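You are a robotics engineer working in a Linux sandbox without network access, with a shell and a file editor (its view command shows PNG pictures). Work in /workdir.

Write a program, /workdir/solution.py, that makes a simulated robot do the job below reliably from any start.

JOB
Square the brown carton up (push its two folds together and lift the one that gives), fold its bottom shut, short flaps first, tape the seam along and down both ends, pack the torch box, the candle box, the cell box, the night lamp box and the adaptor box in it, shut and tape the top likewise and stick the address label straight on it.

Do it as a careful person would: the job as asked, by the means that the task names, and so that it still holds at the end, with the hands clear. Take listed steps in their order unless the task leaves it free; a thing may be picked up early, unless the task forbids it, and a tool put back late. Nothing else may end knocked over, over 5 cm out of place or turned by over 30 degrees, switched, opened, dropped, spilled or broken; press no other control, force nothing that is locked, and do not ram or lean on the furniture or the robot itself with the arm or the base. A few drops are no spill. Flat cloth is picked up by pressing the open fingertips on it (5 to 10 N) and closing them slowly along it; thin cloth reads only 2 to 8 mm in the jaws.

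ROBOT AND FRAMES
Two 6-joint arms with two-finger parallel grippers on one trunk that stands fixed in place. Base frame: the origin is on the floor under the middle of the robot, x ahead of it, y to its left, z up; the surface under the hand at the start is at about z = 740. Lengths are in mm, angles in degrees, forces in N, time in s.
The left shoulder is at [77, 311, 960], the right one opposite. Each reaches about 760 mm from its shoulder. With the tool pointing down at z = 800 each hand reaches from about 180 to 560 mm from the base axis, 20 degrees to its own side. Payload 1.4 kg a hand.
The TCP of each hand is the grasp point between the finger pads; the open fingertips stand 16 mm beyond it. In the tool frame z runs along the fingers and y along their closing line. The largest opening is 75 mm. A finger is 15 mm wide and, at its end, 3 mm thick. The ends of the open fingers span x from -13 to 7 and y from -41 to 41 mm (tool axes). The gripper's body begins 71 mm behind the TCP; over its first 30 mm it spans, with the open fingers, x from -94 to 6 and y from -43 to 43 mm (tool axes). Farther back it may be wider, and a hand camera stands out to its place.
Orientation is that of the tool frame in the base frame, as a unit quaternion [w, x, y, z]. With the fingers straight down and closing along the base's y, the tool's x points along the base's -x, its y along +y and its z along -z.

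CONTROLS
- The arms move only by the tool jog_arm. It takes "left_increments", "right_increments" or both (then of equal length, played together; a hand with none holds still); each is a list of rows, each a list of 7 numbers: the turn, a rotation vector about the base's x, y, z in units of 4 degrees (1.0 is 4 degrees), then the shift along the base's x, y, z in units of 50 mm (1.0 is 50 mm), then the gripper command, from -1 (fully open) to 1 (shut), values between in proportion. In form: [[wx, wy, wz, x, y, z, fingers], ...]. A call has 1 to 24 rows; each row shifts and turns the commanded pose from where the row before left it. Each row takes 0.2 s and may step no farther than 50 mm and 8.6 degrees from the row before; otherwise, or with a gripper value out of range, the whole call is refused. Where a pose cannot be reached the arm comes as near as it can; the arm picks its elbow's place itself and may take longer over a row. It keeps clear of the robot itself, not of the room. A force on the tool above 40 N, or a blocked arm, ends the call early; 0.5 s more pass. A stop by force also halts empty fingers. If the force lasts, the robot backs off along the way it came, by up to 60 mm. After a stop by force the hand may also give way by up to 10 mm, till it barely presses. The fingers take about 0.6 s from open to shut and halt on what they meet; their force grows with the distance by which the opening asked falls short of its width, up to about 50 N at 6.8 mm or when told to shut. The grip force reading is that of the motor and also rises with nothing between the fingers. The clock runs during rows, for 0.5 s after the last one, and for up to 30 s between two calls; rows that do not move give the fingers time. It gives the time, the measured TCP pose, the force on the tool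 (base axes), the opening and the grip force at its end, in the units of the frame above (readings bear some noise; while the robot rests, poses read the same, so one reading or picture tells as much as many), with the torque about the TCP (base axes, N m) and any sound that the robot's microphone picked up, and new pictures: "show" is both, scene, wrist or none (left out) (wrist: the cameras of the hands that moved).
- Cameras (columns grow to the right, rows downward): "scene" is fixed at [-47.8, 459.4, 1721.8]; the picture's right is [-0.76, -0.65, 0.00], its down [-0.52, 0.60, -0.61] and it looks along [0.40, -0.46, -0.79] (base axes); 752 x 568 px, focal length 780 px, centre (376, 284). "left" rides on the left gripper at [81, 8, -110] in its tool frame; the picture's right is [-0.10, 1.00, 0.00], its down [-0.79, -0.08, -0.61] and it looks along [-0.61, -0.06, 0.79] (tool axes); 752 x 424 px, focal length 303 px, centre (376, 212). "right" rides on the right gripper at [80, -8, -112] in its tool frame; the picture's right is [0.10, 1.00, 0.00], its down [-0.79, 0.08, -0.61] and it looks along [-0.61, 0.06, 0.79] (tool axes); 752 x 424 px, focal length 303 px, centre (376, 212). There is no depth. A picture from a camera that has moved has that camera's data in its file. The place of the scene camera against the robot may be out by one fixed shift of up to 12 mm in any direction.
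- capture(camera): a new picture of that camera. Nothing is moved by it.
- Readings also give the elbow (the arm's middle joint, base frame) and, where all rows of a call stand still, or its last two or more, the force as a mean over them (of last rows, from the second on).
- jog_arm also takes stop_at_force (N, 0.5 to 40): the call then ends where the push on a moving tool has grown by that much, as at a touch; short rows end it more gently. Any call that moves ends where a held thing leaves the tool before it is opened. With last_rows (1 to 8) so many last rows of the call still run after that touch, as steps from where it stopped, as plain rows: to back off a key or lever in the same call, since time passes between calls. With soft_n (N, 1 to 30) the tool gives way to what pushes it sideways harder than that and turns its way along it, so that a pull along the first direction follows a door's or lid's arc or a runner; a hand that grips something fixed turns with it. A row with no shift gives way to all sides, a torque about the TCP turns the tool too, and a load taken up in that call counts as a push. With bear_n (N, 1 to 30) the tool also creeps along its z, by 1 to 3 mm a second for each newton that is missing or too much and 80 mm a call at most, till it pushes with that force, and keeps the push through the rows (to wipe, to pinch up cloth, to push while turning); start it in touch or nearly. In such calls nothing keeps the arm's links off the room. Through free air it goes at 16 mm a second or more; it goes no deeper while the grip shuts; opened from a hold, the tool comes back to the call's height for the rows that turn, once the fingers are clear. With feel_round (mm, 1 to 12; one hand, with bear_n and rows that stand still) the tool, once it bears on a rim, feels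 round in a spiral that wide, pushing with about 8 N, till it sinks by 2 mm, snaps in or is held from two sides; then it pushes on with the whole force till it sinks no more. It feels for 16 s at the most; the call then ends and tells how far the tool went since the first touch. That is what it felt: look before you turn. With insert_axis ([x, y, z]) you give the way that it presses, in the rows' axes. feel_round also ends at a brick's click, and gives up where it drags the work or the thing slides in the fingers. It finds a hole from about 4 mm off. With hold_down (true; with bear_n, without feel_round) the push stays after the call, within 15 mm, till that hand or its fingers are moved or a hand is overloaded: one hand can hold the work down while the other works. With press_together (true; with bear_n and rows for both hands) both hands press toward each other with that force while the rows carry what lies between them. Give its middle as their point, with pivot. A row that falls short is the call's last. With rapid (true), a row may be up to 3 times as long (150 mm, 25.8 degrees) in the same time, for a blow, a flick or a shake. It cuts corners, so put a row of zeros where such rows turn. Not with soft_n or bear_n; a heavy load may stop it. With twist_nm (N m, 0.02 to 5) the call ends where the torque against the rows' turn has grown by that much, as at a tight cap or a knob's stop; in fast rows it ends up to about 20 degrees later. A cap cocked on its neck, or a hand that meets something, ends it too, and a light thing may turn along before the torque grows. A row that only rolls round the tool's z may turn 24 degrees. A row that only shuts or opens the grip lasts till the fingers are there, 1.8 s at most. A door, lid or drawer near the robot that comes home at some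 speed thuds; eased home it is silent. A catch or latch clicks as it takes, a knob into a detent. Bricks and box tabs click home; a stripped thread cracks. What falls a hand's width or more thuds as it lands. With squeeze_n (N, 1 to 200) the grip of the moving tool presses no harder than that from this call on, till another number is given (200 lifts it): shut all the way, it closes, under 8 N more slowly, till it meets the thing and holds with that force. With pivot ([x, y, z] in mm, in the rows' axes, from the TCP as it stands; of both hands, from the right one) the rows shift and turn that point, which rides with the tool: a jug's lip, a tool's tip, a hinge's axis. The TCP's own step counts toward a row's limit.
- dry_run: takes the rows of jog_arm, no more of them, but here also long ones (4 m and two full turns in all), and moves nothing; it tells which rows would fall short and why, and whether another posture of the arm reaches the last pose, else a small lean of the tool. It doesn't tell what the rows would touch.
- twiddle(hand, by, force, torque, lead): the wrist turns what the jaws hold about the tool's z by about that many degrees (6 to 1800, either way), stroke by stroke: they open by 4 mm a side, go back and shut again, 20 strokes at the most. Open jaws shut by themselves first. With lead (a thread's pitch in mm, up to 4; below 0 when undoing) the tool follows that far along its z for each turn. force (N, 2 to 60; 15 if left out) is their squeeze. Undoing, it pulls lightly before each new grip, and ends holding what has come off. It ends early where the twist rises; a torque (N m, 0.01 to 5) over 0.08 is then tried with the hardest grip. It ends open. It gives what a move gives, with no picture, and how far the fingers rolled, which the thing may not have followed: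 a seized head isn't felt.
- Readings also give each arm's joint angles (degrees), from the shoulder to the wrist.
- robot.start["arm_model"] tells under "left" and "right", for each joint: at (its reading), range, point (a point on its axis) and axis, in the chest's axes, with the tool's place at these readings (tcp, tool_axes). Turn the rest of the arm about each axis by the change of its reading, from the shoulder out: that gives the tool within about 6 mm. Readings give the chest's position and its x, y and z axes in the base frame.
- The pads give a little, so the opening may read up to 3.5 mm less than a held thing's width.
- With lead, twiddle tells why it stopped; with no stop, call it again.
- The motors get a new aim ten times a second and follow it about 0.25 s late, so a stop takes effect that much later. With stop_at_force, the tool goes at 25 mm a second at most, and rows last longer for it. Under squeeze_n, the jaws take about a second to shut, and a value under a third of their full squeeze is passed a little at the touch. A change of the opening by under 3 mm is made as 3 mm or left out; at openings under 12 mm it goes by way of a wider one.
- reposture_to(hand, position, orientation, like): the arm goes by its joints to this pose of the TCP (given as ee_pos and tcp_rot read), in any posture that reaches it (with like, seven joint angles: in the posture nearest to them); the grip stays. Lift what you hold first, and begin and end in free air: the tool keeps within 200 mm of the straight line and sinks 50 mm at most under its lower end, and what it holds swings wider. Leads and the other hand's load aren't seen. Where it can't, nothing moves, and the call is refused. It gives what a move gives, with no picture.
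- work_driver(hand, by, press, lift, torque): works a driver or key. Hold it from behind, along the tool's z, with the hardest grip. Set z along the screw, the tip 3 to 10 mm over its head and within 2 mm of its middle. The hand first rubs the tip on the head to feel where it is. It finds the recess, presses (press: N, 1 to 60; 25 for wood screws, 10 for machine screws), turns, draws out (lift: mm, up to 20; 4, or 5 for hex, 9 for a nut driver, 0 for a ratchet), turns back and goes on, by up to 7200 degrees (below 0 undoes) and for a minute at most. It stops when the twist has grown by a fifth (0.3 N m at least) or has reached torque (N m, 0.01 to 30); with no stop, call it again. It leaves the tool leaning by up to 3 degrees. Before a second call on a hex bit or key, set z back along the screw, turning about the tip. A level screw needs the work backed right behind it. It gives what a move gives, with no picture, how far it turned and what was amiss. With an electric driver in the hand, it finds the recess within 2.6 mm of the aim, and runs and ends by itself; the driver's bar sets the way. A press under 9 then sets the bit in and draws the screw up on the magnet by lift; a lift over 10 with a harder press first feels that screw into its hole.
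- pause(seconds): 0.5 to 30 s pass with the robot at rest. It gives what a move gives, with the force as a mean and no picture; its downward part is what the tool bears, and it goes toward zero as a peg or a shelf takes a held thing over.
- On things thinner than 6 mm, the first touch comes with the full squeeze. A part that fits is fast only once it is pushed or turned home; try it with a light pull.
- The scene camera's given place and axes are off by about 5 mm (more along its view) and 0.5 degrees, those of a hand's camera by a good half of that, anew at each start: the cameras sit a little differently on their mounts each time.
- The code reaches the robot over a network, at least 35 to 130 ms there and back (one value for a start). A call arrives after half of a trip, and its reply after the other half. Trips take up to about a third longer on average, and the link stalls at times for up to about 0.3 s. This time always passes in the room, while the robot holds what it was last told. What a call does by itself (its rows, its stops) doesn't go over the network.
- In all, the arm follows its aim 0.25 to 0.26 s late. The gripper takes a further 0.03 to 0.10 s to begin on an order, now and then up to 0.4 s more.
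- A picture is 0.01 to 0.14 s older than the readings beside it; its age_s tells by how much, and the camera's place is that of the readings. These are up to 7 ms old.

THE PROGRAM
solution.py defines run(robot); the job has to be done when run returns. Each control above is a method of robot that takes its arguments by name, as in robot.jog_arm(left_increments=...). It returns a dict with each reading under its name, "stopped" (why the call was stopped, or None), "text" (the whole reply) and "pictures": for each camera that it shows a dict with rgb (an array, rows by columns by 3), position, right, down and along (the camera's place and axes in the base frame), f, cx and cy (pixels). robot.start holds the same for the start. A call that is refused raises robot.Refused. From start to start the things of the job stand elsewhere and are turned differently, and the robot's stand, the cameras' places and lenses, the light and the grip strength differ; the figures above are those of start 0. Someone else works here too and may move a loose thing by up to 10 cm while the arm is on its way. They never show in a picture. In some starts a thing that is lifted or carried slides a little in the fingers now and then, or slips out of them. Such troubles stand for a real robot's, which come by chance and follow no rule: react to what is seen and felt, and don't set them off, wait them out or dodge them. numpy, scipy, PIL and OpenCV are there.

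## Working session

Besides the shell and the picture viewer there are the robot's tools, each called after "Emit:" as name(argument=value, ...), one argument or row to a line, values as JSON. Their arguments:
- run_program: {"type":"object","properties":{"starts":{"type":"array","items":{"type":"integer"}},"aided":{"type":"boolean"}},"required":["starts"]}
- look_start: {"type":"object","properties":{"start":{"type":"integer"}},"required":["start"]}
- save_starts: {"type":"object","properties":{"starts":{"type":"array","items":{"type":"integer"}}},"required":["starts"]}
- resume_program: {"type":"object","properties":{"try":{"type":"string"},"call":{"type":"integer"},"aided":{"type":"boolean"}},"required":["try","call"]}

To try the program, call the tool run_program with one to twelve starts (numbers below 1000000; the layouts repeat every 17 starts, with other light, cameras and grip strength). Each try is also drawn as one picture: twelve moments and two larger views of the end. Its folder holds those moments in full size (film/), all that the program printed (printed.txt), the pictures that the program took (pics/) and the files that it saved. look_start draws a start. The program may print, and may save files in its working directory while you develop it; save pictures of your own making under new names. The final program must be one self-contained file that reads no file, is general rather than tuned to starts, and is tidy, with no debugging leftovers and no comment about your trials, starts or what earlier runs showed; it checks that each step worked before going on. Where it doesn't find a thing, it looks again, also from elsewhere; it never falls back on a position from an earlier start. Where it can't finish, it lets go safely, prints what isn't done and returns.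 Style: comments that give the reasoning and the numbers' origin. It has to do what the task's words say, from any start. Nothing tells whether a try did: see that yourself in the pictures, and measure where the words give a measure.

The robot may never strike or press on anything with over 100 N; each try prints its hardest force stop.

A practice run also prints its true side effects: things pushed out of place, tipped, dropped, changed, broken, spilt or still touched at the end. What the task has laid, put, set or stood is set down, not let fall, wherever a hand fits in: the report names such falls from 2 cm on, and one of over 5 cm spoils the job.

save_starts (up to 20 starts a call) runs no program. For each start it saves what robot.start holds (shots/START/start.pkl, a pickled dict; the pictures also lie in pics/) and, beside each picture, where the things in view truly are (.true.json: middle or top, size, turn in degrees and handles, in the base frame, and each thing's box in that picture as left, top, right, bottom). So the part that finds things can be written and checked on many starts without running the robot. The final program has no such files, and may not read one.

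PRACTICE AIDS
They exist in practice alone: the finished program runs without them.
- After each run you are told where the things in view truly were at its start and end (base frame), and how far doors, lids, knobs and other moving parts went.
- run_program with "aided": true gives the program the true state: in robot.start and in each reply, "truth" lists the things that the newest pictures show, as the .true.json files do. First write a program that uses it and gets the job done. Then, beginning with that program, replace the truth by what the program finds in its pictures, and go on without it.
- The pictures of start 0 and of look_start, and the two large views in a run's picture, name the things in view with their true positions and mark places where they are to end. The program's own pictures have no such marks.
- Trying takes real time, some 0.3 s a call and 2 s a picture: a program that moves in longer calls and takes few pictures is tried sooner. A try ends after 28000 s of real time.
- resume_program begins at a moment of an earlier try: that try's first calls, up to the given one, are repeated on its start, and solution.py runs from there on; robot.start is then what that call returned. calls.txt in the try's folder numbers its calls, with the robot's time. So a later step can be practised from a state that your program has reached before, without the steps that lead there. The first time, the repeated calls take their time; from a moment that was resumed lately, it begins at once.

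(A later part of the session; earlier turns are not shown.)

Emit:
run_program(
  starts=[68,69,76,77,78,80,81,82,83,84],
  aided=true,
)

```text
start 68: the program ran to its end; ended at 1320 s after 919 calls; force stops 0; side effects: none; picture: runs/062_start68/film.png
truly, at the start (base frame, mm): brown carton middle [357.0, -87.0, 742.0], turned -98.0 degrees; torch box middle [278.0, 232.0, 759.0], turned 166.0 degrees; brown carton inside top [313.0, -81.0, 818.0], turned -98.0 degrees; candle box middle [258.0, 123.0, 755.0], turned 158.0 degrees; cell box middle [394.0, 113.0, 752.0], turned -142.0 degrees; night lamp box middle [498.0, 177.0, 760.0], turned 177.0 degrees; adaptor box middle [508.0, 80.0, 760.0], turned -115.0 degrees; address label middle [618.0, -350.0, 815.0], turned -74.0 degrees; brown carton back bottom flap middle [249.0, -224.0, 751.0], turned to 0.0 degrees (shut 90.0, open 0.0); brown carton back wall middle [337.0, -236.0, 751.0], turned to 178.0 degrees (shut 90.0, open 0.0); brown carton front bottom flap middle [269.0, -76.0, 742.0], turned to 0.0 degrees (shut 90.0, open 0.0); brown carton left bottom flap middle [277.0, -41.0, 748.0], turned to 0.0 degrees (shut 90.0, open 0.0); brown carton left wall middle [361.0, -52.0, 748.0], turned to 2.0 degrees (shut 90.0, open 0.0); brown carton right bottom flap middle [248.0, -260.0, 744.0], turned to -0.0 degrees (shut 90.0, open 0.0); brown carton right wall middle [333.0, -271.0, 744.0], turned to 2.0 degrees (shut 90.0, open 0.0); brown carton back top flap middle [425.0, -247.0, 751.0], turned to 0.0 degrees (shut 90.0, open 0.0)
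truly, at the end (base frame, mm): brown carton middle [409.0, -15.0, 792.0], turned 157.0 degrees; address label middle [558.0, -456.0, 769.0], turned -166.0 degrees; lantern hood middle [405.0, 580.0, 874.0], turned -90.0 degrees; leaking battery middle [325.0, 430.0, 771.0], turned -90.0 degrees; red tape gun middle [395.0, -435.0, 769.0], turned -3.0 degrees; lantern globe middle [405.0, 580.0, 834.0], turned -90.0 degrees; brown carton right top flap middle [368.0, 87.0, 839.0], turned to 90.9 degrees (shut 90.0, open 0.0); reflector middle [405.0, 580.0, 820.0], turned -90.0 degrees; lamp unit middle [405.0, 580.0, 821.0], turned -90.0 degrees; brown carton back top flap middle [447.0, 94.0, 843.0], turned to 90.3 degrees (shut 90.0, open 0.0); scrap tray middle [475.0, 415.0, 755.0], turned -93.0 degrees; screw collar middle [405.0, 580.0, 797.0], turned -90.0 degrees; brown carton right wall middle [332.0, 101.0, 792.0], turned to 87.4 degrees (shut 90.0, open 0.0); brown carton back wall middle [462.0, 129.0, 792.0], turned to 92.6 degrees (shut 90.0, open 0.0); lantern base middle [405.0, 580.0, 766.0], turned -90.0 degrees; brown carton front top flap middle [423.0, 20.0, 843.0], turned to 90.2 degrees (shut 90.0, open 0.0)
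truly, parts that move: brown carton back bottom flap turns from 90 (shut) to 0 (open) degrees: 0 at the start, -12.2 to 90.4 on the way, 90 at the end; brown carton back wall turns from 90 (shut) to 0 (open) degrees: 178 at the start, 45.9 to 178 on the way, 92.6 at the end; brown carton front bottom flap turns from 90 (shut) to 0 (open) degrees: 0 at the start, -8.2 to 90.3 on the way, 90 at the end; brown carton left bottom flap turns from 90 (shut) to 0 (open) degrees: 0 at the start, -0.3 to 149.7 on the way, 89.7 at the end; brown carton left wall turns from 90 (shut) to 0 (open) degrees: 2 at the start, 2 to 99.2 on the way, 87.4 at the end; brown carton right bottom flap turns from 90 (shut) to 0 (open) degrees: -0 at the start, -1.3 to 147.6 on the way, 89.7 at the end; brown carton right wall turns from 90 (shut) to 0 (open) degrees: 2 at the start, 2 to 134.1 on the way, 87.4 at the end; brown carton back top flap turns from 90 (shut) to 0 (open) degrees: 0 at the start, -1.8 to 90.4 on the way, 90.3 at the end

start 69: the program ran to its end; ended at 1437 s after 913 calls; force stops 0; side effects: none; picture: runs/062_start69/film.png
truly, at the start (base frame, mm): brown carton middle [285.0, -4.0, 742.0], turned -91.0 degrees; torch box middle [236.0, 354.0, 759.0], turned -23.0 degrees; brown carton inside top [241.0, -3.0, 818.0], turned -91.0 degrees; candle box middle [294.0, 196.0, 755.0], turned -8.0 degrees; cell box middle [460.0, 220.0, 752.0], turned -161.0 degrees; night lamp box middle [463.0, 332.0, 760.0], turned -158.0 degrees; adaptor box middle [513.0, 43.0, 760.0], turned 20.0 degrees; address label middle [503.0, -177.0, 815.0], turned -105.0 degrees; brown carton left wall middle [286.0, 31.0, 748.0], turned to 2.0 degrees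 (shut 90.0, open 0.0); brown carton left bottom flap middle [201.0, 32.0, 748.0], turned to 0.0 degrees (shut 90.0, open 0.0); brown carton front bottom flap middle [196.0, -3.0, 742.0], turned to 0.0 degrees (shut 90.0, open 0.0); brown carton left top flap middle [371.0, 30.0, 748.0], turned to 0.0 degrees (shut 90.0, open 0.0); brown carton front top flap middle [374.0, -5.0, 742.0], turned to 0.0 degrees (shut 90.0, open 0.0); brown carton back wall middle [283.0, -154.0, 751.0], turned to 178.0 degrees (shut 90.0, open 0.0); brown carton back bottom flap middle [194.0, -153.0, 751.0], turned to 0.0 degrees (shut 90.0, open 0.0); brown carton back top flap middle [372.0, -155.0, 751.0], turned to 0.0 degrees (shut 90.0, open 0.0)
truly, at the end (base frame, mm): brown carton middle [407.0, -3.0, 792.0], turned 155.0 degrees; address label middle [434.0, 73.0, 845.0], turned -115.0 degrees; red tape gun middle [353.0, -389.0, 769.0], turned 5.0 degrees; brown carton right top flap middle [371.0, 100.0, 838.0], turned to 91.1 degrees (shut 90.0, open 0.0); brown carton back top flap middle [451.0, 104.0, 843.0], turned to 90.3 degrees (shut 90.0, open 0.0); leaking battery middle [275.0, 530.0, 771.0], turned -90.0 degrees; brown carton right wall middle [336.0, 115.0, 792.0], turned to 87.4 degrees (shut 90.0, open 0.0); brown carton back wall middle [467.0, 139.0, 792.0], turned to 92.6 degrees (shut 90.0, open 0.0); scrap tray middle [425.0, 515.0, 755.0], turned -93.0 degrees; lantern hood middle [355.0, 680.0, 874.0], turned -90.0 degrees; label feeder middle [529.0, -184.0, 777.0], turned -105.0 degrees; brown carton front top flap middle [424.0, 31.0, 843.0], turned to 90.2 degrees (shut 90.0, open 0.0); lantern globe middle [355.0, 680.0, 834.0], turned -90.0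 degrees; reflector middle [355.0, 680.0, 820.0], turned -90.0 degrees; lamp unit middle [355.0, 680.0, 821.0], turned -90.0 degrees; brown carton left top flap middle [503.0, 35.0, 839.0], turned to 90.0 degrees (shut 90.0, open 0.0)
truly, parts that move: brown carton left wall turns from 90 (shut) to 0 (open) degrees: 2 at the start, 2 to 135 on the way, 87.4 at the end; brown carton left bottom flap turns from 90 (shut) to 0 (open) degrees: 0 at the start, 0 to 152.2 on the way, 89.7 at the end; brown carton front bottom flap turns from 90 (shut) to 0 (open) degrees: 0 at the start, -12.2 to 90.4 on the way, 90 at the end; brown carton left top flap turns from 90 (shut) to 0 (open) degrees: 0 at the start, -2.5 to 100.8 on the way, 90 at the end; brown carton front top flap turns from 90 (shut) to 0 (open) degrees: 0 at the start, -2.9 to 90.4 on the way, 90.2 at the end; brown carton back wall turns from 90 (shut) to 0 (open) degrees: 178 at the start, 45 to 178 on the way, 92.6 at the end; brown carton back bottom flap turns from 90 (shut) to 0 (open) degrees: 0 at the start, -17.9 to 90.4 on the way, 90 at the end; brown carton back top flap turns from 90 (shut) to 0 (open) degrees: 0 at the start, -0.6 to 90.4 on the way, 90.3 at the end

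start 76: the program ran to its end; ended at 1101 s after 759 calls; force stops 0; side effects: none; picture: runs/062_start76/film.png
truly, at the start (base frame, mm): brown carton middle [432.0, 21.0, 742.0], turned -119.0 degrees; torch box middle [355.0, 309.0, 759.0], turned 134.0 degrees; brown carton inside top [393.0, 43.0, 818.0], turned -119.0 degrees; candle box middle [325.0, 206.0, 755.0], turned -2.0 degrees; cell box middle [480.0, 302.0, 752.0], turned -168.0 degrees; night lamp box middle [574.0, 205.0, 760.0], turned -175.0 degrees; adaptor box middle [624.0, 298.0, 760.0], turned -56.0 degrees; address label middle [601.0, -161.0, 815.0], turned -85.0 degrees; brown carton left bottom flap middle [374.0, 93.0, 748.0], turned to 0.0 degrees (shut 90.0, open 0.0); brown carton front bottom flap middle [354.0, 64.0, 742.0], turned to 0.0 degrees (shut 90.0, open 0.0); red tape gun middle [420.0, -336.0, 769.0], turned -11.0 degrees; brown carton left wall middle [449.0, 52.0, 748.0], turned to 2.0 degrees (shut 90.0, open 0.0); brown carton right top flap middle [418.0, -182.0, 744.0], turned to -0.0 degrees (shut 90.0, open 0.0); brown carton left top flap middle [524.0, 11.0, 748.0], turned to 0.0 degrees (shut 90.0, open 0.0); brown carton back bottom flap middle [282.0, -68.0, 751.0], turned to 0.0 degrees (shut 90.0, open 0.0); leaking battery middle [375.0, 530.0, 771.0], turned -90.0 degrees
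truly, at the end (base frame, mm): brown carton middle [481.0, 141.0, 792.0], turned -27.0 degrees; address label middle [448.0, 72.0, 845.0], turned -117.0 degrees; red tape gun middle [420.0, -336.0, 769.0], turned -11.0 degrees; brown carton left top flap middle [384.0, 105.0, 838.0], turned to 91.7 degrees (shut 90.0, open 0.0); brown carton front top flap middle [464.0, 107.0, 843.0], turned to 90.2 degrees (shut 90.0, open 0.0); leaking battery middle [375.0, 530.0, 771.0], turned -90.0 degrees; brown carton left wall middle [349.0, 121.0, 792.0], turned to 87.4 degrees (shut 90.0, open 0.0); brown carton back top flap middle [435.0, 35.0, 843.0], turned to 90.2 degrees (shut 90.0, open 0.0); lantern hood middle [455.0, 680.0, 874.0], turned -90.0 degrees; scrap tray middle [525.0, 515.0, 755.0], turned -93.0 degrees; lantern globe middle [455.0, 680.0, 834.0], turned -90.0 degrees; brown carton right top flap middle [514.0, 36.0, 839.0], turned to 89.9 degrees (shut 90.0, open 0.0); brown carton front bottom flap middle [464.0, 107.0, 742.0], turned to 90.0 degrees (shut 90.0, open 0.0); reflector middle [455.0, 680.0, 820.0], turned -90.0 degrees
truly, parts that move: brown carton left bottom flap turns from 90 (shut) to 0 (open) degrees: 0 at the start, 0 to 148.3 on the way, 89.7 at the end; brown carton front bottom flap turns from 90 (shut) to 0 (open) degrees: 0 at the start, -2.7 to 90.4 on the way, 90 at the end; brown carton left wall turns from 90 (shut) to 0 (open) degrees: 2 at the start, 2 to 101.6 on the way, 87.4 at the end; brown carton right top flap turns from 90 (shut) to 0 (open) degrees: -0 at the start, -2.9 to 100.8 on the way, 89.9 at the end; brown carton left top flap turns from 90 (shut) to 0 (open) degrees: 0 at the start, 0 to 152 on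 the way, 91.7 at the end; brown carton back bottom flap turns from 90 (shut) to 0 (open) degrees: 0 at the start, -12.2 to 90.4 on the way, 90 at the end; brown carton right wall turns from 90 (shut) to 0 (open) degrees: 2 at the start, 2 to 135 on the way, 87.4 at the end; brown carton back top flap turns from 90 (shut) to 0 (open) degrees: 0 at the start, -3.6 to 90.3 on the way, 90.2 at the end

start 77: the program ran to its end; ended at 1260 s after 828 calls; force stops 0; side effects: parcel label is still touched; picture: runs/062_start77/film.png
truly, at the start (base frame, mm): brown carton middle [360.0, -115.0, 742.0], turned -90.0 degrees; torch box middle [267.0, 222.0, 759.0], turned -105.0 degrees; brown carton inside top [315.0, -115.0, 818.0], turned -90.0 degrees; candle box middle [271.0, 74.0, 755.0], turned 72.0 degrees; cell box middle [409.0, 175.0, 752.0], turned -121.0 degrees; night lamp box middle [531.0, 195.0, 760.0], turned 128.0 degrees; adaptor box middle [480.0, 59.0, 760.0], turned -140.0 degrees; address label middle [580.0, -360.0, 815.0], turned -90.0 degrees; lantern hood middle [405.0, 530.0, 874.0], turned -90.0 degrees; lantern globe middle [405.0, 530.0, 834.0], turned -90.0 degrees; reflector middle [405.0, 530.0, 820.0], turned -90.0 degrees; lamp unit middle [405.0, 530.0, 821.0], turned -90.0 degrees; leaking battery middle [325.0, 380.0, 771.0], turned -90.0 degrees; screw collar middle [405.0, 530.0, 797.0], turned -90.0 degrees; brown carton left bottom flap middle [275.0, -80.0, 748.0], turned to 0.0 degrees (shut 90.0, open 0.0); brown carton front bottom flap middle [271.0, -115.0, 742.0], turned to 0.0 degrees (shut 90.0, open 0.0)
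truly, at the end (base frame, mm): brown carton middle [412.0, -1.0, 792.0], turned 150.0 degrees; address label middle [341.0, -341.0, 1045.0], turned -151.0 degrees; lantern hood middle [405.0, 530.0, 874.0], turned -90.0 degrees; leaking battery middle [325.0, 380.0, 771.0], turned -90.0 degrees; lantern globe middle [405.0, 530.0, 834.0], turned -90.0 degrees; reflector middle [405.0, 530.0, 820.0], turned -90.0 degrees; lamp unit middle [405.0, 530.0, 821.0], turned -90.0 degrees; brown carton right top flap middle [386.0, 104.0, 839.0], turned to 90.0 degrees (shut 90.0, open 0.0); screw collar middle [405.0, 530.0, 797.0], turned -90.0 degrees; red tape gun middle [386.0, -501.0, 769.0], turned 2.0 degrees; brown carton back top flap middle [466.0, 101.0, 843.0], turned to 90.3 degrees (shut 90.0, open 0.0); brown carton right wall middle [352.0, 123.0, 792.0], turned to 88.2 degrees (shut 90.0, open 0.0); scrap tray middle [475.0, 365.0, 755.0], turned -93.0 degrees; lantern base middle [405.0, 530.0, 766.0], turned -90.0 degrees; brown carton back wall middle [485.0, 134.0, 792.0], turned to 91.8 degrees (shut 90.0, open 0.0); brown carton front top flap middle [431.0, 32.0, 843.0], turned to 90.3 degrees (shut 90.0, open 0.0)
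truly, parts that move: brown carton left bottom flap turns from 90 (shut) to 0 (open) degrees: 0 at the start, 0 to 152.3 on the way, 89.7 at the end; brown carton front bottom flap turns from 90 (shut) to 0 (open) degrees: 0 at the start, -14.1 to 90.4 on the way, 90 at the end; brown carton left wall turns from 90 (shut) to 0 (open) degrees: 2 at the start, 2 to 102.1 on the way, 88.2 at the end; brown carton back bottom flap turns from 90 (shut) to 0 (open) degrees: 0 at the start, -18.5 to 90.4 on the way, 90 at the end; brown carton back wall turns from 90 (shut) to 0 (open) degrees: 178 at the start, 45 to 178 on the way, 91.8 at the end; brown carton left top flap turns from 90 (shut) to 0 (open) degrees: 0 at the start, -4.2 to 100.8 on the way, 90 at the end; brown carton front top flap turns from 90 (shut) to 0 (open) degrees: 0 at the start, -19.2 to 90.3 on the way, 90.3 at the end; brown carton right wall turns from 90 (shut) to 0 (open) degrees: 2 at the start, 2 to 135 on the way, 88.2 at the end

start 78: the program ran to its end; ended at 727 s after 484 calls; force stops 0; side effects: parcel candles on the floor; picture: runs/062_start78/film.png
truly, at the start (base frame, mm): brown carton middle [377.0, -77.0, 742.0], turned -84.0 degrees; torch box middle [500.0, 255.0, 759.0], turned 158.0 degrees; brown carton inside top [333.0, -81.0, 818.0], turned -84.0 degrees; candle box middle [376.0, 134.0, 755.0], turned 164.0 degrees; cell box middle [605.0, 89.0, 752.0], turned -116.0 degrees; night lamp box middle [671.0, 215.0, 760.0], turned -164.0 degrees; adaptor box middle [597.0, -139.0, 760.0], turned -12.0 degrees; address label middle [677.0, -294.0, 815.0], turned -78.0 degrees; brown carton back wall middle [392.0, -226.0, 751.0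], turned to 178.0 degrees (shut 90.0, open 0.0); brown carton back bottom flap middle [303.0, -234.0, 751.0], turned to 0.0 degrees (shut 90.0, open 0.0); brown carton front bottom flap middle [289.0, -85.0, 742.0], turned to 0.0 degrees (shut 90.0, open 0.0); brown carton right wall middle [395.0, -261.0, 744.0], turned to 2.0 degrees (shut 90.0, open 0.0); brown carton left wall middle [374.0, -42.0, 748.0], turned to 2.0 degrees (shut 90.0, open 0.0); leaking battery middle [425.0, 430.0, 771.0], turned -90.0 degrees; brown carton right bottom flap middle [311.0, -269.0, 744.0], turned to -0.0 degrees (shut 90.0, open 0.0); brown carton left bottom flap middle [289.0, -50.0, 748.0], turned to 0.0 degrees (shut 90.0, open 0.0)
truly, at the end (base frame, mm): brown carton middle [402.0, -6.0, 792.0], turned 160.0 degrees; candle box middle [228.0, -125.0, 50.0], turned -46.0 degrees; cell box middle [605.0, 89.0, 752.0], turned -116.0 degrees; night lamp box middle [671.0, 215.0, 760.0], turned -164.0 degrees; adaptor box middle [345.0, 260.0, 760.0], turned 45.0 degrees; address label middle [677.0, -294.0, 815.0], turned -78.0 degrees; brown carton back top flap middle [448.0, 139.0, 881.0], turned to 1.4 degrees (shut 90.0, open 0.0); brown carton right top flap middle [321.0, 105.0, 877.0], turned to 1.3 degrees (shut 90.0, open 0.0); red tape gun middle [316.0, -399.0, 769.0], turned -91.0 degrees; leaking battery middle [425.0, 430.0, 771.0], turned -90.0 degrees; lantern hood middle [505.0, 580.0, 874.0], turned -90.0 degrees; brown carton right wall middle [320.0, 105.0, 792.0], turned to 87.4 degrees (shut 90.0, open 0.0); lantern globe middle [505.0, 580.0, 834.0], turned -90.0 degrees; reflector middle [505.0, 580.0, 820.0], turned -90.0 degrees; lamp unit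 middle [505.0, 580.0, 821.0], turned -90.0 degrees; screw collar middle [505.0, 580.0, 797.0], turned -90.0 degrees
truly, parts that move: brown carton back wall turns from 90 (shut) to 0 (open) degrees: 178 at the start, 45 to 178 on the way, 92.6 at the end; brown carton back bottom flap turns from 90 (shut) to 0 (open) degrees: 0 at the start, -8.7 to 90.3 on the way, 90.3 at the end; brown carton front bottom flap turns from 90 (shut) to 0 (open) degrees: 0 at the start, -4.9 to 90.3 on the way, 90.2 at the end; brown carton right wall turns from 90 (shut) to 0 (open) degrees: 2 at the start, 2 to 135 on the way, 87.4 at the end; brown carton left wall turns from 90 (shut) to 0 (open) degrees: 2 at the start, 2 to 100.6 on the way, 87.4 at the end; brown carton right bottom flap turns from 90 (shut) to 0 (open) degrees: -0 at the start, -0.1 to 148.4 on the way, 90 at the end; brown carton left bottom flap turns from 90 (shut) to 0 (open) degrees: 0 at the start, 0 to 149 on the way, 89.9 at the end; brown carton back top flap turns from 90 (shut) to 0 (open) degrees: 0 at the start, 0 to 1.9 on the way, 1.4 at the end

start 80: the program ran to its end; ended at 1083 s after 715 calls; force stops 0; side effects: none; picture: runs/062_start80/film.png
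truly, at the start (base frame, mm): brown carton middle [410.0, 35.0, 742.0], turned -90.0 degrees; torch box middle [343.0, 399.0, 759.0], turned 116.0 degrees; brown carton inside top [365.0, 35.0, 818.0], turned -90.0 degrees; candle box middle [605.0, 250.0, 755.0], turned -42.0 degrees; cell box middle [471.0, 354.0, 752.0], turned -162.0 degrees; night lamp box middle [302.0, 205.0, 760.0], turned -101.0 degrees; adaptor box middle [663.0, 0.0, 760.0], turned -79.0 degrees; address label middle [630.0, -210.0, 815.0], turned -90.0 degrees; leaking battery middle [375.0, 530.0, 771.0], turned -90.0 degrees; red tape gun middle [439.0, -351.0, 769.0], turned 2.0 degrees; lantern hood middle [455.0, 680.0, 874.0], turned -90.0 degrees; screw collar middle [455.0, 680.0, 797.0], turned -90.0 degrees; brown carton right bottom flap middle [325.0, -150.0, 744.0], turned to -0.0 degrees (shut 90.0, open 0.0); lantern base middle [455.0, 680.0, 766.0], turned -90.0 degrees; brown carton right wall middle [410.0, -150.0, 744.0], turned to 2.0 degrees (shut 90.0, open 0.0); brown carton back bottom flap middle [321.0, -115.0, 751.0], turned to 0.0 degrees (shut 90.0, open 0.0)
truly, at the end (base frame, mm): brown carton middle [479.0, 140.0, 792.0], turned -28.0 degrees; address label middle [445.0, 73.0, 845.0], turned -118.0 degrees; red tape gun middle [440.0, -352.0, 769.0], turned 1.0 degrees; brown carton left top flap middle [382.0, 106.0, 837.0], turned to 93.3 degrees (shut 90.0, open 0.0); brown carton front top flap middle [462.0, 106.0, 843.0], turned to 90.3 degrees (shut 90.0, open 0.0); brown carton left wall middle [347.0, 122.0, 792.0], turned to 87.4 degrees (shut 90.0, open 0.0); leaking battery middle [375.0, 530.0, 771.0], turned -90.0 degrees; brown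 carton back top flap middle [431.0, 35.0, 843.0], turned to 90.2 degrees (shut 90.0, open 0.0); lantern hood middle [455.0, 680.0, 874.0], turned -90.0 degrees; scrap tray middle [525.0, 515.0, 755.0], turned -93.0 degrees; brown carton right top flap middle [511.0, 34.0, 839.0], turned to 90.0 degrees (shut 90.0, open 0.0); lantern globe middle [455.0, 680.0, 834.0], turned -90.0 degrees
truly, parts that move: brown carton right bottom flap turns from 90 (shut) to 0 (open) degrees: -0 at the start, -1 to 155.5 on the way, 89.7 at the end; brown carton right wall turns from 90 (shut) to 0 (open) degrees: 2 at the start, 2 to 135 on the way, 87.4 at the end; brown carton back bottom flap turns from 90 (shut) to 0 (open) degrees: 0 at the start, -11.2 to 90.4 on the way, 90 at the end; brown carton back wall turns from 90 (shut) to 0 (open) degrees: 178 at the start, 45 to 178 on the way, 92.6 at the end; brown carton left top flap turns from 90 (shut) to 0 (open) degrees: 0 at the start, 0 to 154.4 on the way, 93.3 at the end; brown carton left wall turns from 90 (shut) to 0 (open) degrees: 2 at the start, 2 to 95 on the way, 87.4 at the end; brown carton back top flap turns from 90 (shut) to 0 (open) degrees: 0 at the start, -4.3 to 90.4 on the way, 90.2 at the end; brown carton left bottom flap turns from 90 (shut) to 0 (open) degrees: 0 at the start, 0 to 144.6 on the way, 89.7 at the end

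start 81: the program ran to its end; ended at 1303 s after 855 calls; force stops 1, the hardest at 40 N; side effects: none; picture: runs/062_start81/film.png
truly, at the start (base frame, mm): brown carton middle [467.0, -45.0, 742.0], turned -91.0 degrees; torch box middle [662.0, 232.0, 759.0], turned 159.0 degrees; brown carton inside top [423.0, -44.0, 818.0], turned -91.0 degrees; candle box middle [392.0, 127.0, 755.0], turned 15.0 degrees; cell box middle [527.0, 169.0, 752.0], turned 144.0 degrees; night lamp box middle [673.0, -106.0, 760.0], turned -136.0 degrees; adaptor box middle [666.0, 47.0, 760.0], turned -83.0 degrees; address label middle [648.0, -294.0, 815.0], turned -83.0 degrees; leaking battery middle [425.0, 430.0, 771.0], turned -90.0 degrees; brown carton back bottom flap middle [376.0, -193.0, 751.0], turned to 0.0 degrees (shut 90.0, open 0.0); brown carton front bottom flap middle [378.0, -43.0, 742.0], turned to 0.0 degrees (shut 90.0, open 0.0); lantern hood middle [505.0, 580.0, 874.0], turned -90.0 degrees; brown carton left bottom flap middle [383.0, -8.0, 748.0], turned to 0.0 degrees (shut 90.0, open 0.0); brown carton back wall middle [464.0, -195.0, 751.0], turned to 178.0 degrees (shut 90.0, open 0.0); lantern globe middle [505.0, 580.0, 834.0], turned -90.0 degrees; reflector middle [505.0, 580.0, 820.0], turned -90.0 degrees
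truly, at the end (base frame, mm): brown carton middle [415.0, -13.0, 792.0], turned 151.0 degrees; address label middle [447.0, 59.0, 845.0], turned -117.0 degrees; leaking battery middle [425.0, 430.0, 771.0], turned -90.0 degrees; brown carton right top flap middle [385.0, 92.0, 839.0], turned to 89.9 degrees (shut 90.0, open 0.0); lantern hood middle [505.0, 580.0, 874.0], turned -90.0 degrees; brown carton back top flap middle [465.0, 91.0, 843.0], turned to 90.2 degrees (shut 90.0, open 0.0); brown carton right wall middle [351.0, 109.0, 792.0], turned to 87.4 degrees (shut 90.0, open 0.0); lantern globe middle [505.0, 580.0, 834.0], turned -90.0 degrees; red tape gun middle [473.0, -475.0, 769.0], turned -9.0 degrees; reflector middle [505.0, 580.0, 820.0], turned -90.0 degrees; brown carton back wall middle [483.0, 124.0, 792.0], turned to 92.6 degrees (shut 90.0, open 0.0); lamp unit middle [505.0, 580.0, 821.0], turned -90.0 degrees; screw collar middle [505.0, 580.0, 797.0], turned -90.0 degrees; brown carton front top flap middle [433.0, 20.0, 843.0], turned to 90.2 degrees (shut 90.0, open 0.0); scrap tray middle [575.0, 415.0, 755.0], turned -93.0 degrees; lantern base middle [505.0, 580.0, 766.0], turned -90.0 degrees
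truly, parts that move: brown carton back bottom flap turns from 90 (shut) to 0 (open) degrees: 0 at the start, -17.1 to 90.4 on the way, 90 at the end; brown carton front bottom flap turns from 90 (shut) to 0 (open) degrees: 0 at the start, -18.3 to 90.4 on the way, 90 at the end; brown carton left bottom flap turns from 90 (shut) to 0 (open) degrees: 0 at the start, 0 to 151.4 on the way, 89.7 at the end; brown carton back wall turns from 90 (shut) to 0 (open) degrees: 178 at the start, 45 to 178 on the way, 92.6 at the end; brown carton left wall turns from 90 (shut) to 0 (open) degrees: 2 at the start, 2 to 94.5 on the way, 87.4 at the end; brown carton back top flap turns from 90 (shut) to 0 (open) degrees: 0 at the start, -15.9 to 90.4 on the way, 90.2 at the end; brown carton left top flap turns from 90 (shut) to 0 (open) degrees: 0 at the start, -2.7 to 100.8 on the way, 89.9 at the end; brown carton front top flap turns from 90 (shut) to 0 (open) degrees: 0 at the start, -23.3 to 90.3 on the way, 90.2 at the end

start 82: the program ran to its end; ended at 1269 s after 809 calls; force stops 0; side effects: none; picture: runs/062_start82/film.png
truly, at the start (base frame, mm): brown carton middle [402.0, -146.0, 742.0], turned -76.0 degrees; torch box middle [368.0, 253.0, 759.0], turned -65.0 degrees; brown carton inside top [359.0, -157.0, 818.0], turned -76.0 degrees; candle box middle [340.0, 99.0, 755.0], turned -108.0 degrees; cell box middle [467.0, 59.0, 752.0], turned 74.0 degrees; night lamp box middle [583.0, 125.0, 760.0], turned -64.0 degrees; adaptor box middle [621.0, -159.0, 760.0], turned 144.0 degrees; address label middle [704.0, -354.0, 815.0], turned -98.0 degrees; brown carton front bottom flap middle [316.0, -168.0, 742.0], turned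 to 0.0 degrees (shut 90.0, open 0.0); brown carton left bottom flap middle [311.0, -133.0, 748.0], turned to 0.0 degrees (shut 90.0, open 0.0); brown carton back bottom flap middle [352.0, -313.0, 751.0], turned to 0.0 degrees (shut 90.0, open 0.0); leaking battery middle [425.0, 380.0, 771.0], turned -90.0 degrees; brown carton left wall middle [393.0, -112.0, 748.0], turned to 2.0 degrees (shut 90.0, open 0.0); brown carton back wall middle [438.0, -292.0, 751.0], turned to 178.0 degrees (shut 90.0, open 0.0); lantern hood middle [505.0, 530.0, 874.0], turned -90.0 degrees; lantern globe middle [505.0, 530.0, 834.0], turned -90.0 degrees
truly, at the end (base frame, mm): brown carton middle [398.0, -34.0, 792.0], turned 149.0 degrees; address label middle [428.0, 34.0, 845.0], turned -121.0 degrees; lantern hood middle [505.0, 530.0, 874.0], turned -90.0 degrees; leaking battery middle [425.0, 380.0, 771.0], turned -90.0 degrees; lantern globe middle [505.0, 530.0, 834.0], turned -90.0 degrees; reflector middle [505.0, 530.0, 820.0], turned -90.0 degrees; brown carton right top flap middle [372.0, 73.0, 837.0], turned to 93.3 degrees (shut 90.0, open 0.0); lamp unit middle [505.0, 530.0, 821.0], turned -90.0 degrees; screw collar middle [505.0, 530.0, 797.0], turned -90.0 degrees; brown carton back top flap middle [452.0, 68.0, 843.0], turned to 90.3 degrees (shut 90.0, open 0.0); brown carton right wall middle [339.0, 91.0, 792.0], turned to 87.6 degrees (shut 90.0, open 0.0); brown carton back wall middle [472.0, 101.0, 792.0], turned to 92.4 degrees (shut 90.0, open 0.0); red tape gun middle [490.0, -532.0, 769.0], turned 0.0 degrees; lantern base middle [505.0, 530.0, 766.0], turned -90.0 degrees; scrap tray middle [575.0, 365.0, 755.0], turned -93.0 degrees; brown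 carton front top flap middle [417.0, -1.0, 843.0], turned to 90.2 degrees (shut 90.0, open 0.0)
truly, parts that move: brown carton front bottom flap turns from 90 (shut) to 0 (open) degrees: 0 at the start, -6.6 to 90.3 on the way, 90 at the end; brown carton left bottom flap turns from 90 (shut) to 0 (open) degrees: 0 at the start, 0 to 149.4 on the way, 89.7 at the end; brown carton back bottom flap turns from 90 (shut) to 0 (open) degrees: 0 at the start, -8.3 to 90.4 on the way, 90 at the end; brown carton left wall turns from 90 (shut) to 0 (open) degrees: 2 at the start, 2 to 94.6 on the way, 87.6 at the end; brown carton back wall turns from 90 (shut) to 0 (open) degrees: 178 at the start, 45.4 to 178 on the way, 92.4 at the end; brown carton front top flap turns from 90 (shut) to 0 (open) degrees: 0 at the start, -5.9 to 90.4 on the way, 90.2 at the end; brown carton left top flap turns from 90 (shut) to 0 (open) degrees: 0 at the start, -3.6 to 105.9 on the way, 89.9 at the end; brown carton back top flap turns from 90 (shut) to 0 (open) degrees: 0 at the start, -5.5 to 90.4 on the way, 90.3 at the end

start 83: the program ran to its end; ended at 1279 s after 848 calls; force stops 0; side effects: none; picture: runs/062_start83/film.png
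truly, at the start (base frame, mm): brown carton middle [377.0, -132.0, 742.0], turned -66.0 degrees; torch box middle [413.0, 134.0, 759.0], turned -179.0 degrees; brown carton inside top [336.0, -150.0, 818.0], turned -66.0 degrees; candle box middle [378.0, 43.0, 755.0], turned -175.0 degrees; cell box middle [525.0, 52.0, 752.0], turned -87.0 degrees; night lamp box middle [578.0, 183.0, 760.0], turned -48.0 degrees; adaptor box middle [612.0, -37.0, 760.0], turned -125.0 degrees; address label middle [650.0, -359.0, 815.0], turned -83.0 degrees; lantern hood middle [455.0, 530.0, 874.0], turned -90.0 degrees; brown carton left bottom flap middle [285.0, -135.0, 748.0], turned to 0.0 degrees (shut 90.0, open 0.0); leaking battery middle [375.0, 380.0, 771.0], turned -90.0 degrees; brown carton front bottom flap middle [296.0, -168.0, 742.0], turned to 0.0 degrees (shut 90.0, open 0.0); lantern globe middle [455.0, 530.0, 834.0], turned -90.0 degrees; brown carton left wall middle [363.0, -100.0, 748.0], turned to 2.0 degrees (shut 90.0, open 0.0); reflector middle [455.0, 530.0, 820.0], turned -90.0 degrees; lamp unit middle [455.0, 530.0, 821.0], turned -90.0 degrees
truly, at the end (base frame, mm): brown carton middle [403.0, -31.0, 792.0], turned 156.0 degrees; address label middle [431.0, 46.0, 845.0], turned -113.0 degrees; lantern hood middle [455.0, 530.0, 874.0], turned -90.0 degrees; leaking battery middle [375.0, 380.0, 771.0], turned -90.0 degrees; lantern globe middle [455.0, 530.0, 834.0], turned -90.0 degrees; reflector middle [455.0, 530.0, 820.0], turned -90.0 degrees; lamp unit middle [455.0, 530.0, 821.0], turned -90.0 degrees; screw collar middle [455.0, 530.0, 797.0], turned -90.0 degrees; brown carton right top flap middle [365.0, 72.0, 839.0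], turned to 90.8 degrees (shut 90.0, open 0.0); brown carton back top flap middle [445.0, 77.0, 843.0], turned to 90.3 degrees (shut 90.0, open 0.0); scrap tray middle [525.0, 365.0, 755.0], turned -93.0 degrees; brown carton right wall middle [330.0, 87.0, 792.0], turned to 87.4 degrees (shut 90.0, open 0.0); brown carton back wall middle [461.0, 112.0, 792.0], turned to 92.6 degrees (shut 90.0, open 0.0); lantern base middle [455.0, 530.0, 766.0], turned -90.0 degrees; brown carton front top flap middle [419.0, 4.0, 843.0], turned to 90.3 degrees (shut 90.0, open 0.0); red tape gun middle [532.0, -541.0, 769.0], turned 8.0 degrees
truly, parts that move: brown carton left bottom flap turns from 90 (shut) to 0 (open) degrees: 0 at the start, 0 to 147.7 on the way, 89.7 at the end; brown carton front bottom flap turns from 90 (shut) to 0 (open) degrees: 0 at the start, -5.7 to 90.3 on the way, 90 at the end; brown carton left wall turns from 90 (shut) to 0 (open) degrees: 2 at the start, 2 to 135 on the way, 87.4 at the end; brown carton back bottom flap turns from 90 (shut) to 0 (open) degrees: 0 at the start, -9.8 to 90.3 on the way, 90 at the end; brown carton left top flap turns from 90 (shut) to 0 (open) degrees: 0 at the start, -2.9 to 101.1 on the way, 90 at the end; brown carton back wall turns from 90 (shut) to 0 (open) degrees: 178 at the start, 45 to 178 on the way, 92.6 at the end; brown carton front top flap turns from 90 (shut) to 0 (open) degrees: 0 at the start, -4.9 to 90.3 on the way, 90.3 at the end; brown carton right bottom flap turns from 90 (shut) to 0 (open) degrees: -0 at the start, -0.1 to 150.3 on the way, 89.7 at the end

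start 84: the program ran to its end; ended at 1440 s after 971 calls; force stops 0; side effects: none; picture: runs/062_start84/film.png
truly, at the start (base frame, mm): brown carton middle [510.0, -115.0, 742.0], turned -90.0 degrees; torch box middle [398.0, 259.0, 759.0], turned 34.0 degrees; brown carton inside top [465.0, -115.0, 818.0], turned -90.0 degrees; candle box middle [586.0, 135.0, 755.0], turned -74.0 degrees; cell box middle [710.0, 148.0, 752.0], turned -31.0 degrees; night lamp box middle [556.0, 259.0, 760.0], turned 3.0 degrees; adaptor box middle [691.0, -37.0, 760.0], turned -101.0 degrees; address label middle [730.0, -360.0, 815.0], turned -90.0 degrees; brown carton back bottom flap middle [421.0, -265.0, 751.0], turned to 0.0 degrees (shut 90.0, open 0.0); brown carton front bottom flap middle [421.0, -115.0, 742.0], turned to 0.0 degrees (shut 90.0, open 0.0); brown carton left bottom flap middle [425.0, -80.0, 748.0], turned to 0.0 degrees (shut 90.0, open 0.0); brown carton back wall middle [510.0, -265.0, 751.0], turned to 178.0 degrees (shut 90.0, open 0.0); brown carton left wall middle [510.0, -80.0, 748.0], turned to 2.0 degrees (shut 90.0, open 0.0); leaking battery middle [475.0, 380.0, 771.0], turned -90.0 degrees; lantern hood middle [555.0, 530.0, 874.0], turned -90.0 degrees; brown carton back top flap middle [599.0, -265.0, 751.0], turned to 0.0 degrees (shut 90.0, open 0.0)
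truly, at the end (base frame, mm): brown carton middle [311.0, 217.0, 792.0], turned 97.0 degrees; address label middle [730.0, -360.0, 815.0], turned -90.0 degrees; brown carton right top flap middle [379.0, 304.0, 831.0], turned to 102.5 degrees (shut 90.0, open 0.0); brown carton front top flap middle [349.0, 222.0, 843.0], turned to 89.9 degrees (shut 90.0, open 0.0); brown carton back top flap middle [425.0, 238.0, 843.0], turned to 90.0 degrees (shut 90.0, open 0.0); brown carton right wall middle [372.0, 341.0, 792.0], turned to 87.5 degrees (shut 90.0, open 0.0); brown carton left top flap middle [395.0, 157.0, 839.0], turned to 89.7 degrees (shut 90.0, open 0.0); red tape gun middle [418.0, -365.0, 769.0], turned -90.0 degrees; brown carton back wall middle [463.0, 243.0, 792.0], turned to 92.5 degrees (shut 90.0, open 0.0); leaking battery middle [475.0, 380.0, 771.0], turned -90.0 degrees; lantern hood middle [555.0, 530.0, 874.0], turned -90.0 degrees; brown carton left wall middle [401.0, 119.0, 792.0], turned to 87.5 degrees (shut 90.0, open 0.0); lantern globe middle [555.0, 530.0, 834.0], turned -90.0 degrees; reflector middle [555.0, 530.0, 820.0], turned -90.0 degrees; lamp unit middle [555.0, 530.0, 821.0], turned -90.0 degrees; screw collar middle [555.0, 530.0, 797.0], turned -90.0 degrees
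truly, parts that move: brown carton back bottom flap turns from 90 (shut) to 0 (open) degrees: 0 at the start, -6.4 to 90.4 on the way, 90 at the end; brown carton front bottom flap turns from 90 (shut) to 0 (open) degrees: 0 at the start, -2.6 to 90.3 on the way, 90 at the end; brown carton left bottom flap turns from 90 (shut) to 0 (open) degrees: 0 at the start, 0 to 146.9 on the way, 89.7 at the end; brown carton back wall turns from 90 (shut) to 0 (open) degrees: 178 at the start, 45 to 178 on the way, 92.5 at the end; brown carton left wall turns from 90 (shut) to 0 (open) degrees: 2 at the start, 2 to 108.5 on the way, 87.5 at the end; brown carton back top flap turns from 90 (shut) to 0 (open) degrees: 0 at the start, -0.2 to 90.7 on the way, 90 at the end; brown carton front top flap turns from 90 (shut) to 0 (open) degrees: 0 at the start, -1.2 to 90.4 on the way, 89.9 at the end; brown carton left top flap turns from 90 (shut) to 0 (open) degrees: 0 at the start, -3.9 to 100.8 on the way, 89.7 at the end
```

```bash
cd /workdir; for s in 68 69 76 77 78 80 81 82 83 84; do echo "--- $s"; awk '/^==/{st=$2} /TROUBLE|>>|^END|hold corrected/{print st": "$0}' runs/062_start$s/out.txt | sed -E 's/; the commanded pose.*//; s/approached as far as the arm can: row [0-9]+//; s/  +/ /g' | cut -c1-150; done
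```

```text
--- 68
0: !! TROUBLE the cell box has been moved
0: >> 147 stopped in row 2 (right hand): the held thing left the tool
0: !! TROUBLE stopped in row 2 (right hand): the held thing left the tool
0: !! TROUBLE the cell box has been moved
15: !! TROUBLE the label was missed
15: !! TROUBLE the feeder has been moved
15: !! TROUBLE the feeder has been moved
15: END 15 laying the label on: the feeder has been moved
--- 69
0: !! TROUBLE the cell box has been moved
0: !! TROUBLE the night lamp box has been moved
1: >> 281 right hand out of reach, (row 1: the arm can't take that pose from this posture; short by 0.0 mm and 4.0 degrees)
end: END all done
--- 76
end: END all done
--- 77
5: !! TROUBLE the cell box has been moved
15: !! TROUBLE the label was missed
15: !! TROUBLE the feeder has been moved
15: !! TROUBLE the feeder can't be found
15: END 15 laying the label on: the feeder can't be found
--- 78
5: >> 363 heard: thud
7: !! TROUBLE the candle box can't be found
7: !! TROUBLE the candle box can't be found
7: !! TROUBLE the candle box can't be found
7: !! TROUBLE the candle box can't be found
7: END 7 packing the candle box: the candle box can't be found
--- 80
10: >> 468 the left forearm leant on something, up to 4 N
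end: END all done
--- 81
10: !! TROUBLE the adaptor box has been moved
10: >> 549 the left forearm leant on something, up to 10 N
10: >> 550 the left forearm leant on something, up to 14 N
10: >> 551 the left forearm leant on something, up to 15 N
10: >> 551 stopped in row 1 (left hand): the force on the tool passed its limit at 40 N (the readings are from after the stop)
10: !! TROUBLE stopped in row 1 (left hand): the force on the tool passed its limit at 40 N (the readings are from after the stop)
end: END all done
--- 82
0: !! TROUBLE the cell box has been moved
end: END all done
--- 83
4: >> 338 heard: thud
4: >> 338 stopped in row 24 (right hand): the held thing left the tool
4: !! TROUBLE stopped in row 24 (right hand): the held thing left the tool
end: END all done
--- 84
5: >> 319 stopped in row 16 (left hand): the arm was blocked
5: !! TROUBLE stopped in row 16 (left hand): the arm was blocked
7: !! TROUBLE the candle box was missed
8: !! TROUBLE the cell box has been moved
11: !! TROUBLE a flap jams
12: >> 786 right hand out of reach, (row 4: the arm would meet the other arm; short by 3.0 mm and 0.0 degrees)
12: >> 825 the left forearm leant on something, up to 7 N
12: >> 826 right hand out of reach, (row 3: the arm would meet the other arm; short by 10.0 mm and 0.0 degrees)
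12: >> 826 the left forearm leant on something, up to 8 N
12: >> 827 the left forearm leant on something, up to 8 N
12: !! TROUBLE the tape has a gap
12: >> 873 stopped in row 5 (left hand): the arm was blocked (hand on something outside)
12: !! TROUBLE stopped in row 5 (left hand): the arm was blocked (hand on something outside)
12: >> 878 heard: thud
12: >> 878 stopped in row 12 (right hand): the held thing left the tool
12: !! TROUBLE in let_go stopped in row 12 (right hand): the held thing left the tool
12: >> 899 stopped in row 6 (right hand): the held thing left the tool
12: !! TROUBLE stopped in row 6 (right hand): the held thing left the tool
12: >> 957 stopped in row 5 (left hand): the arm was blocked (hand on something outside)
12: !! TROUBLE stopped in row 5 (left hand): the arm was blocked (hand on something outside)
12: END 12 taping the top: stopped in row 5 (left hand): the arm was blocked (hand on something outside)
```

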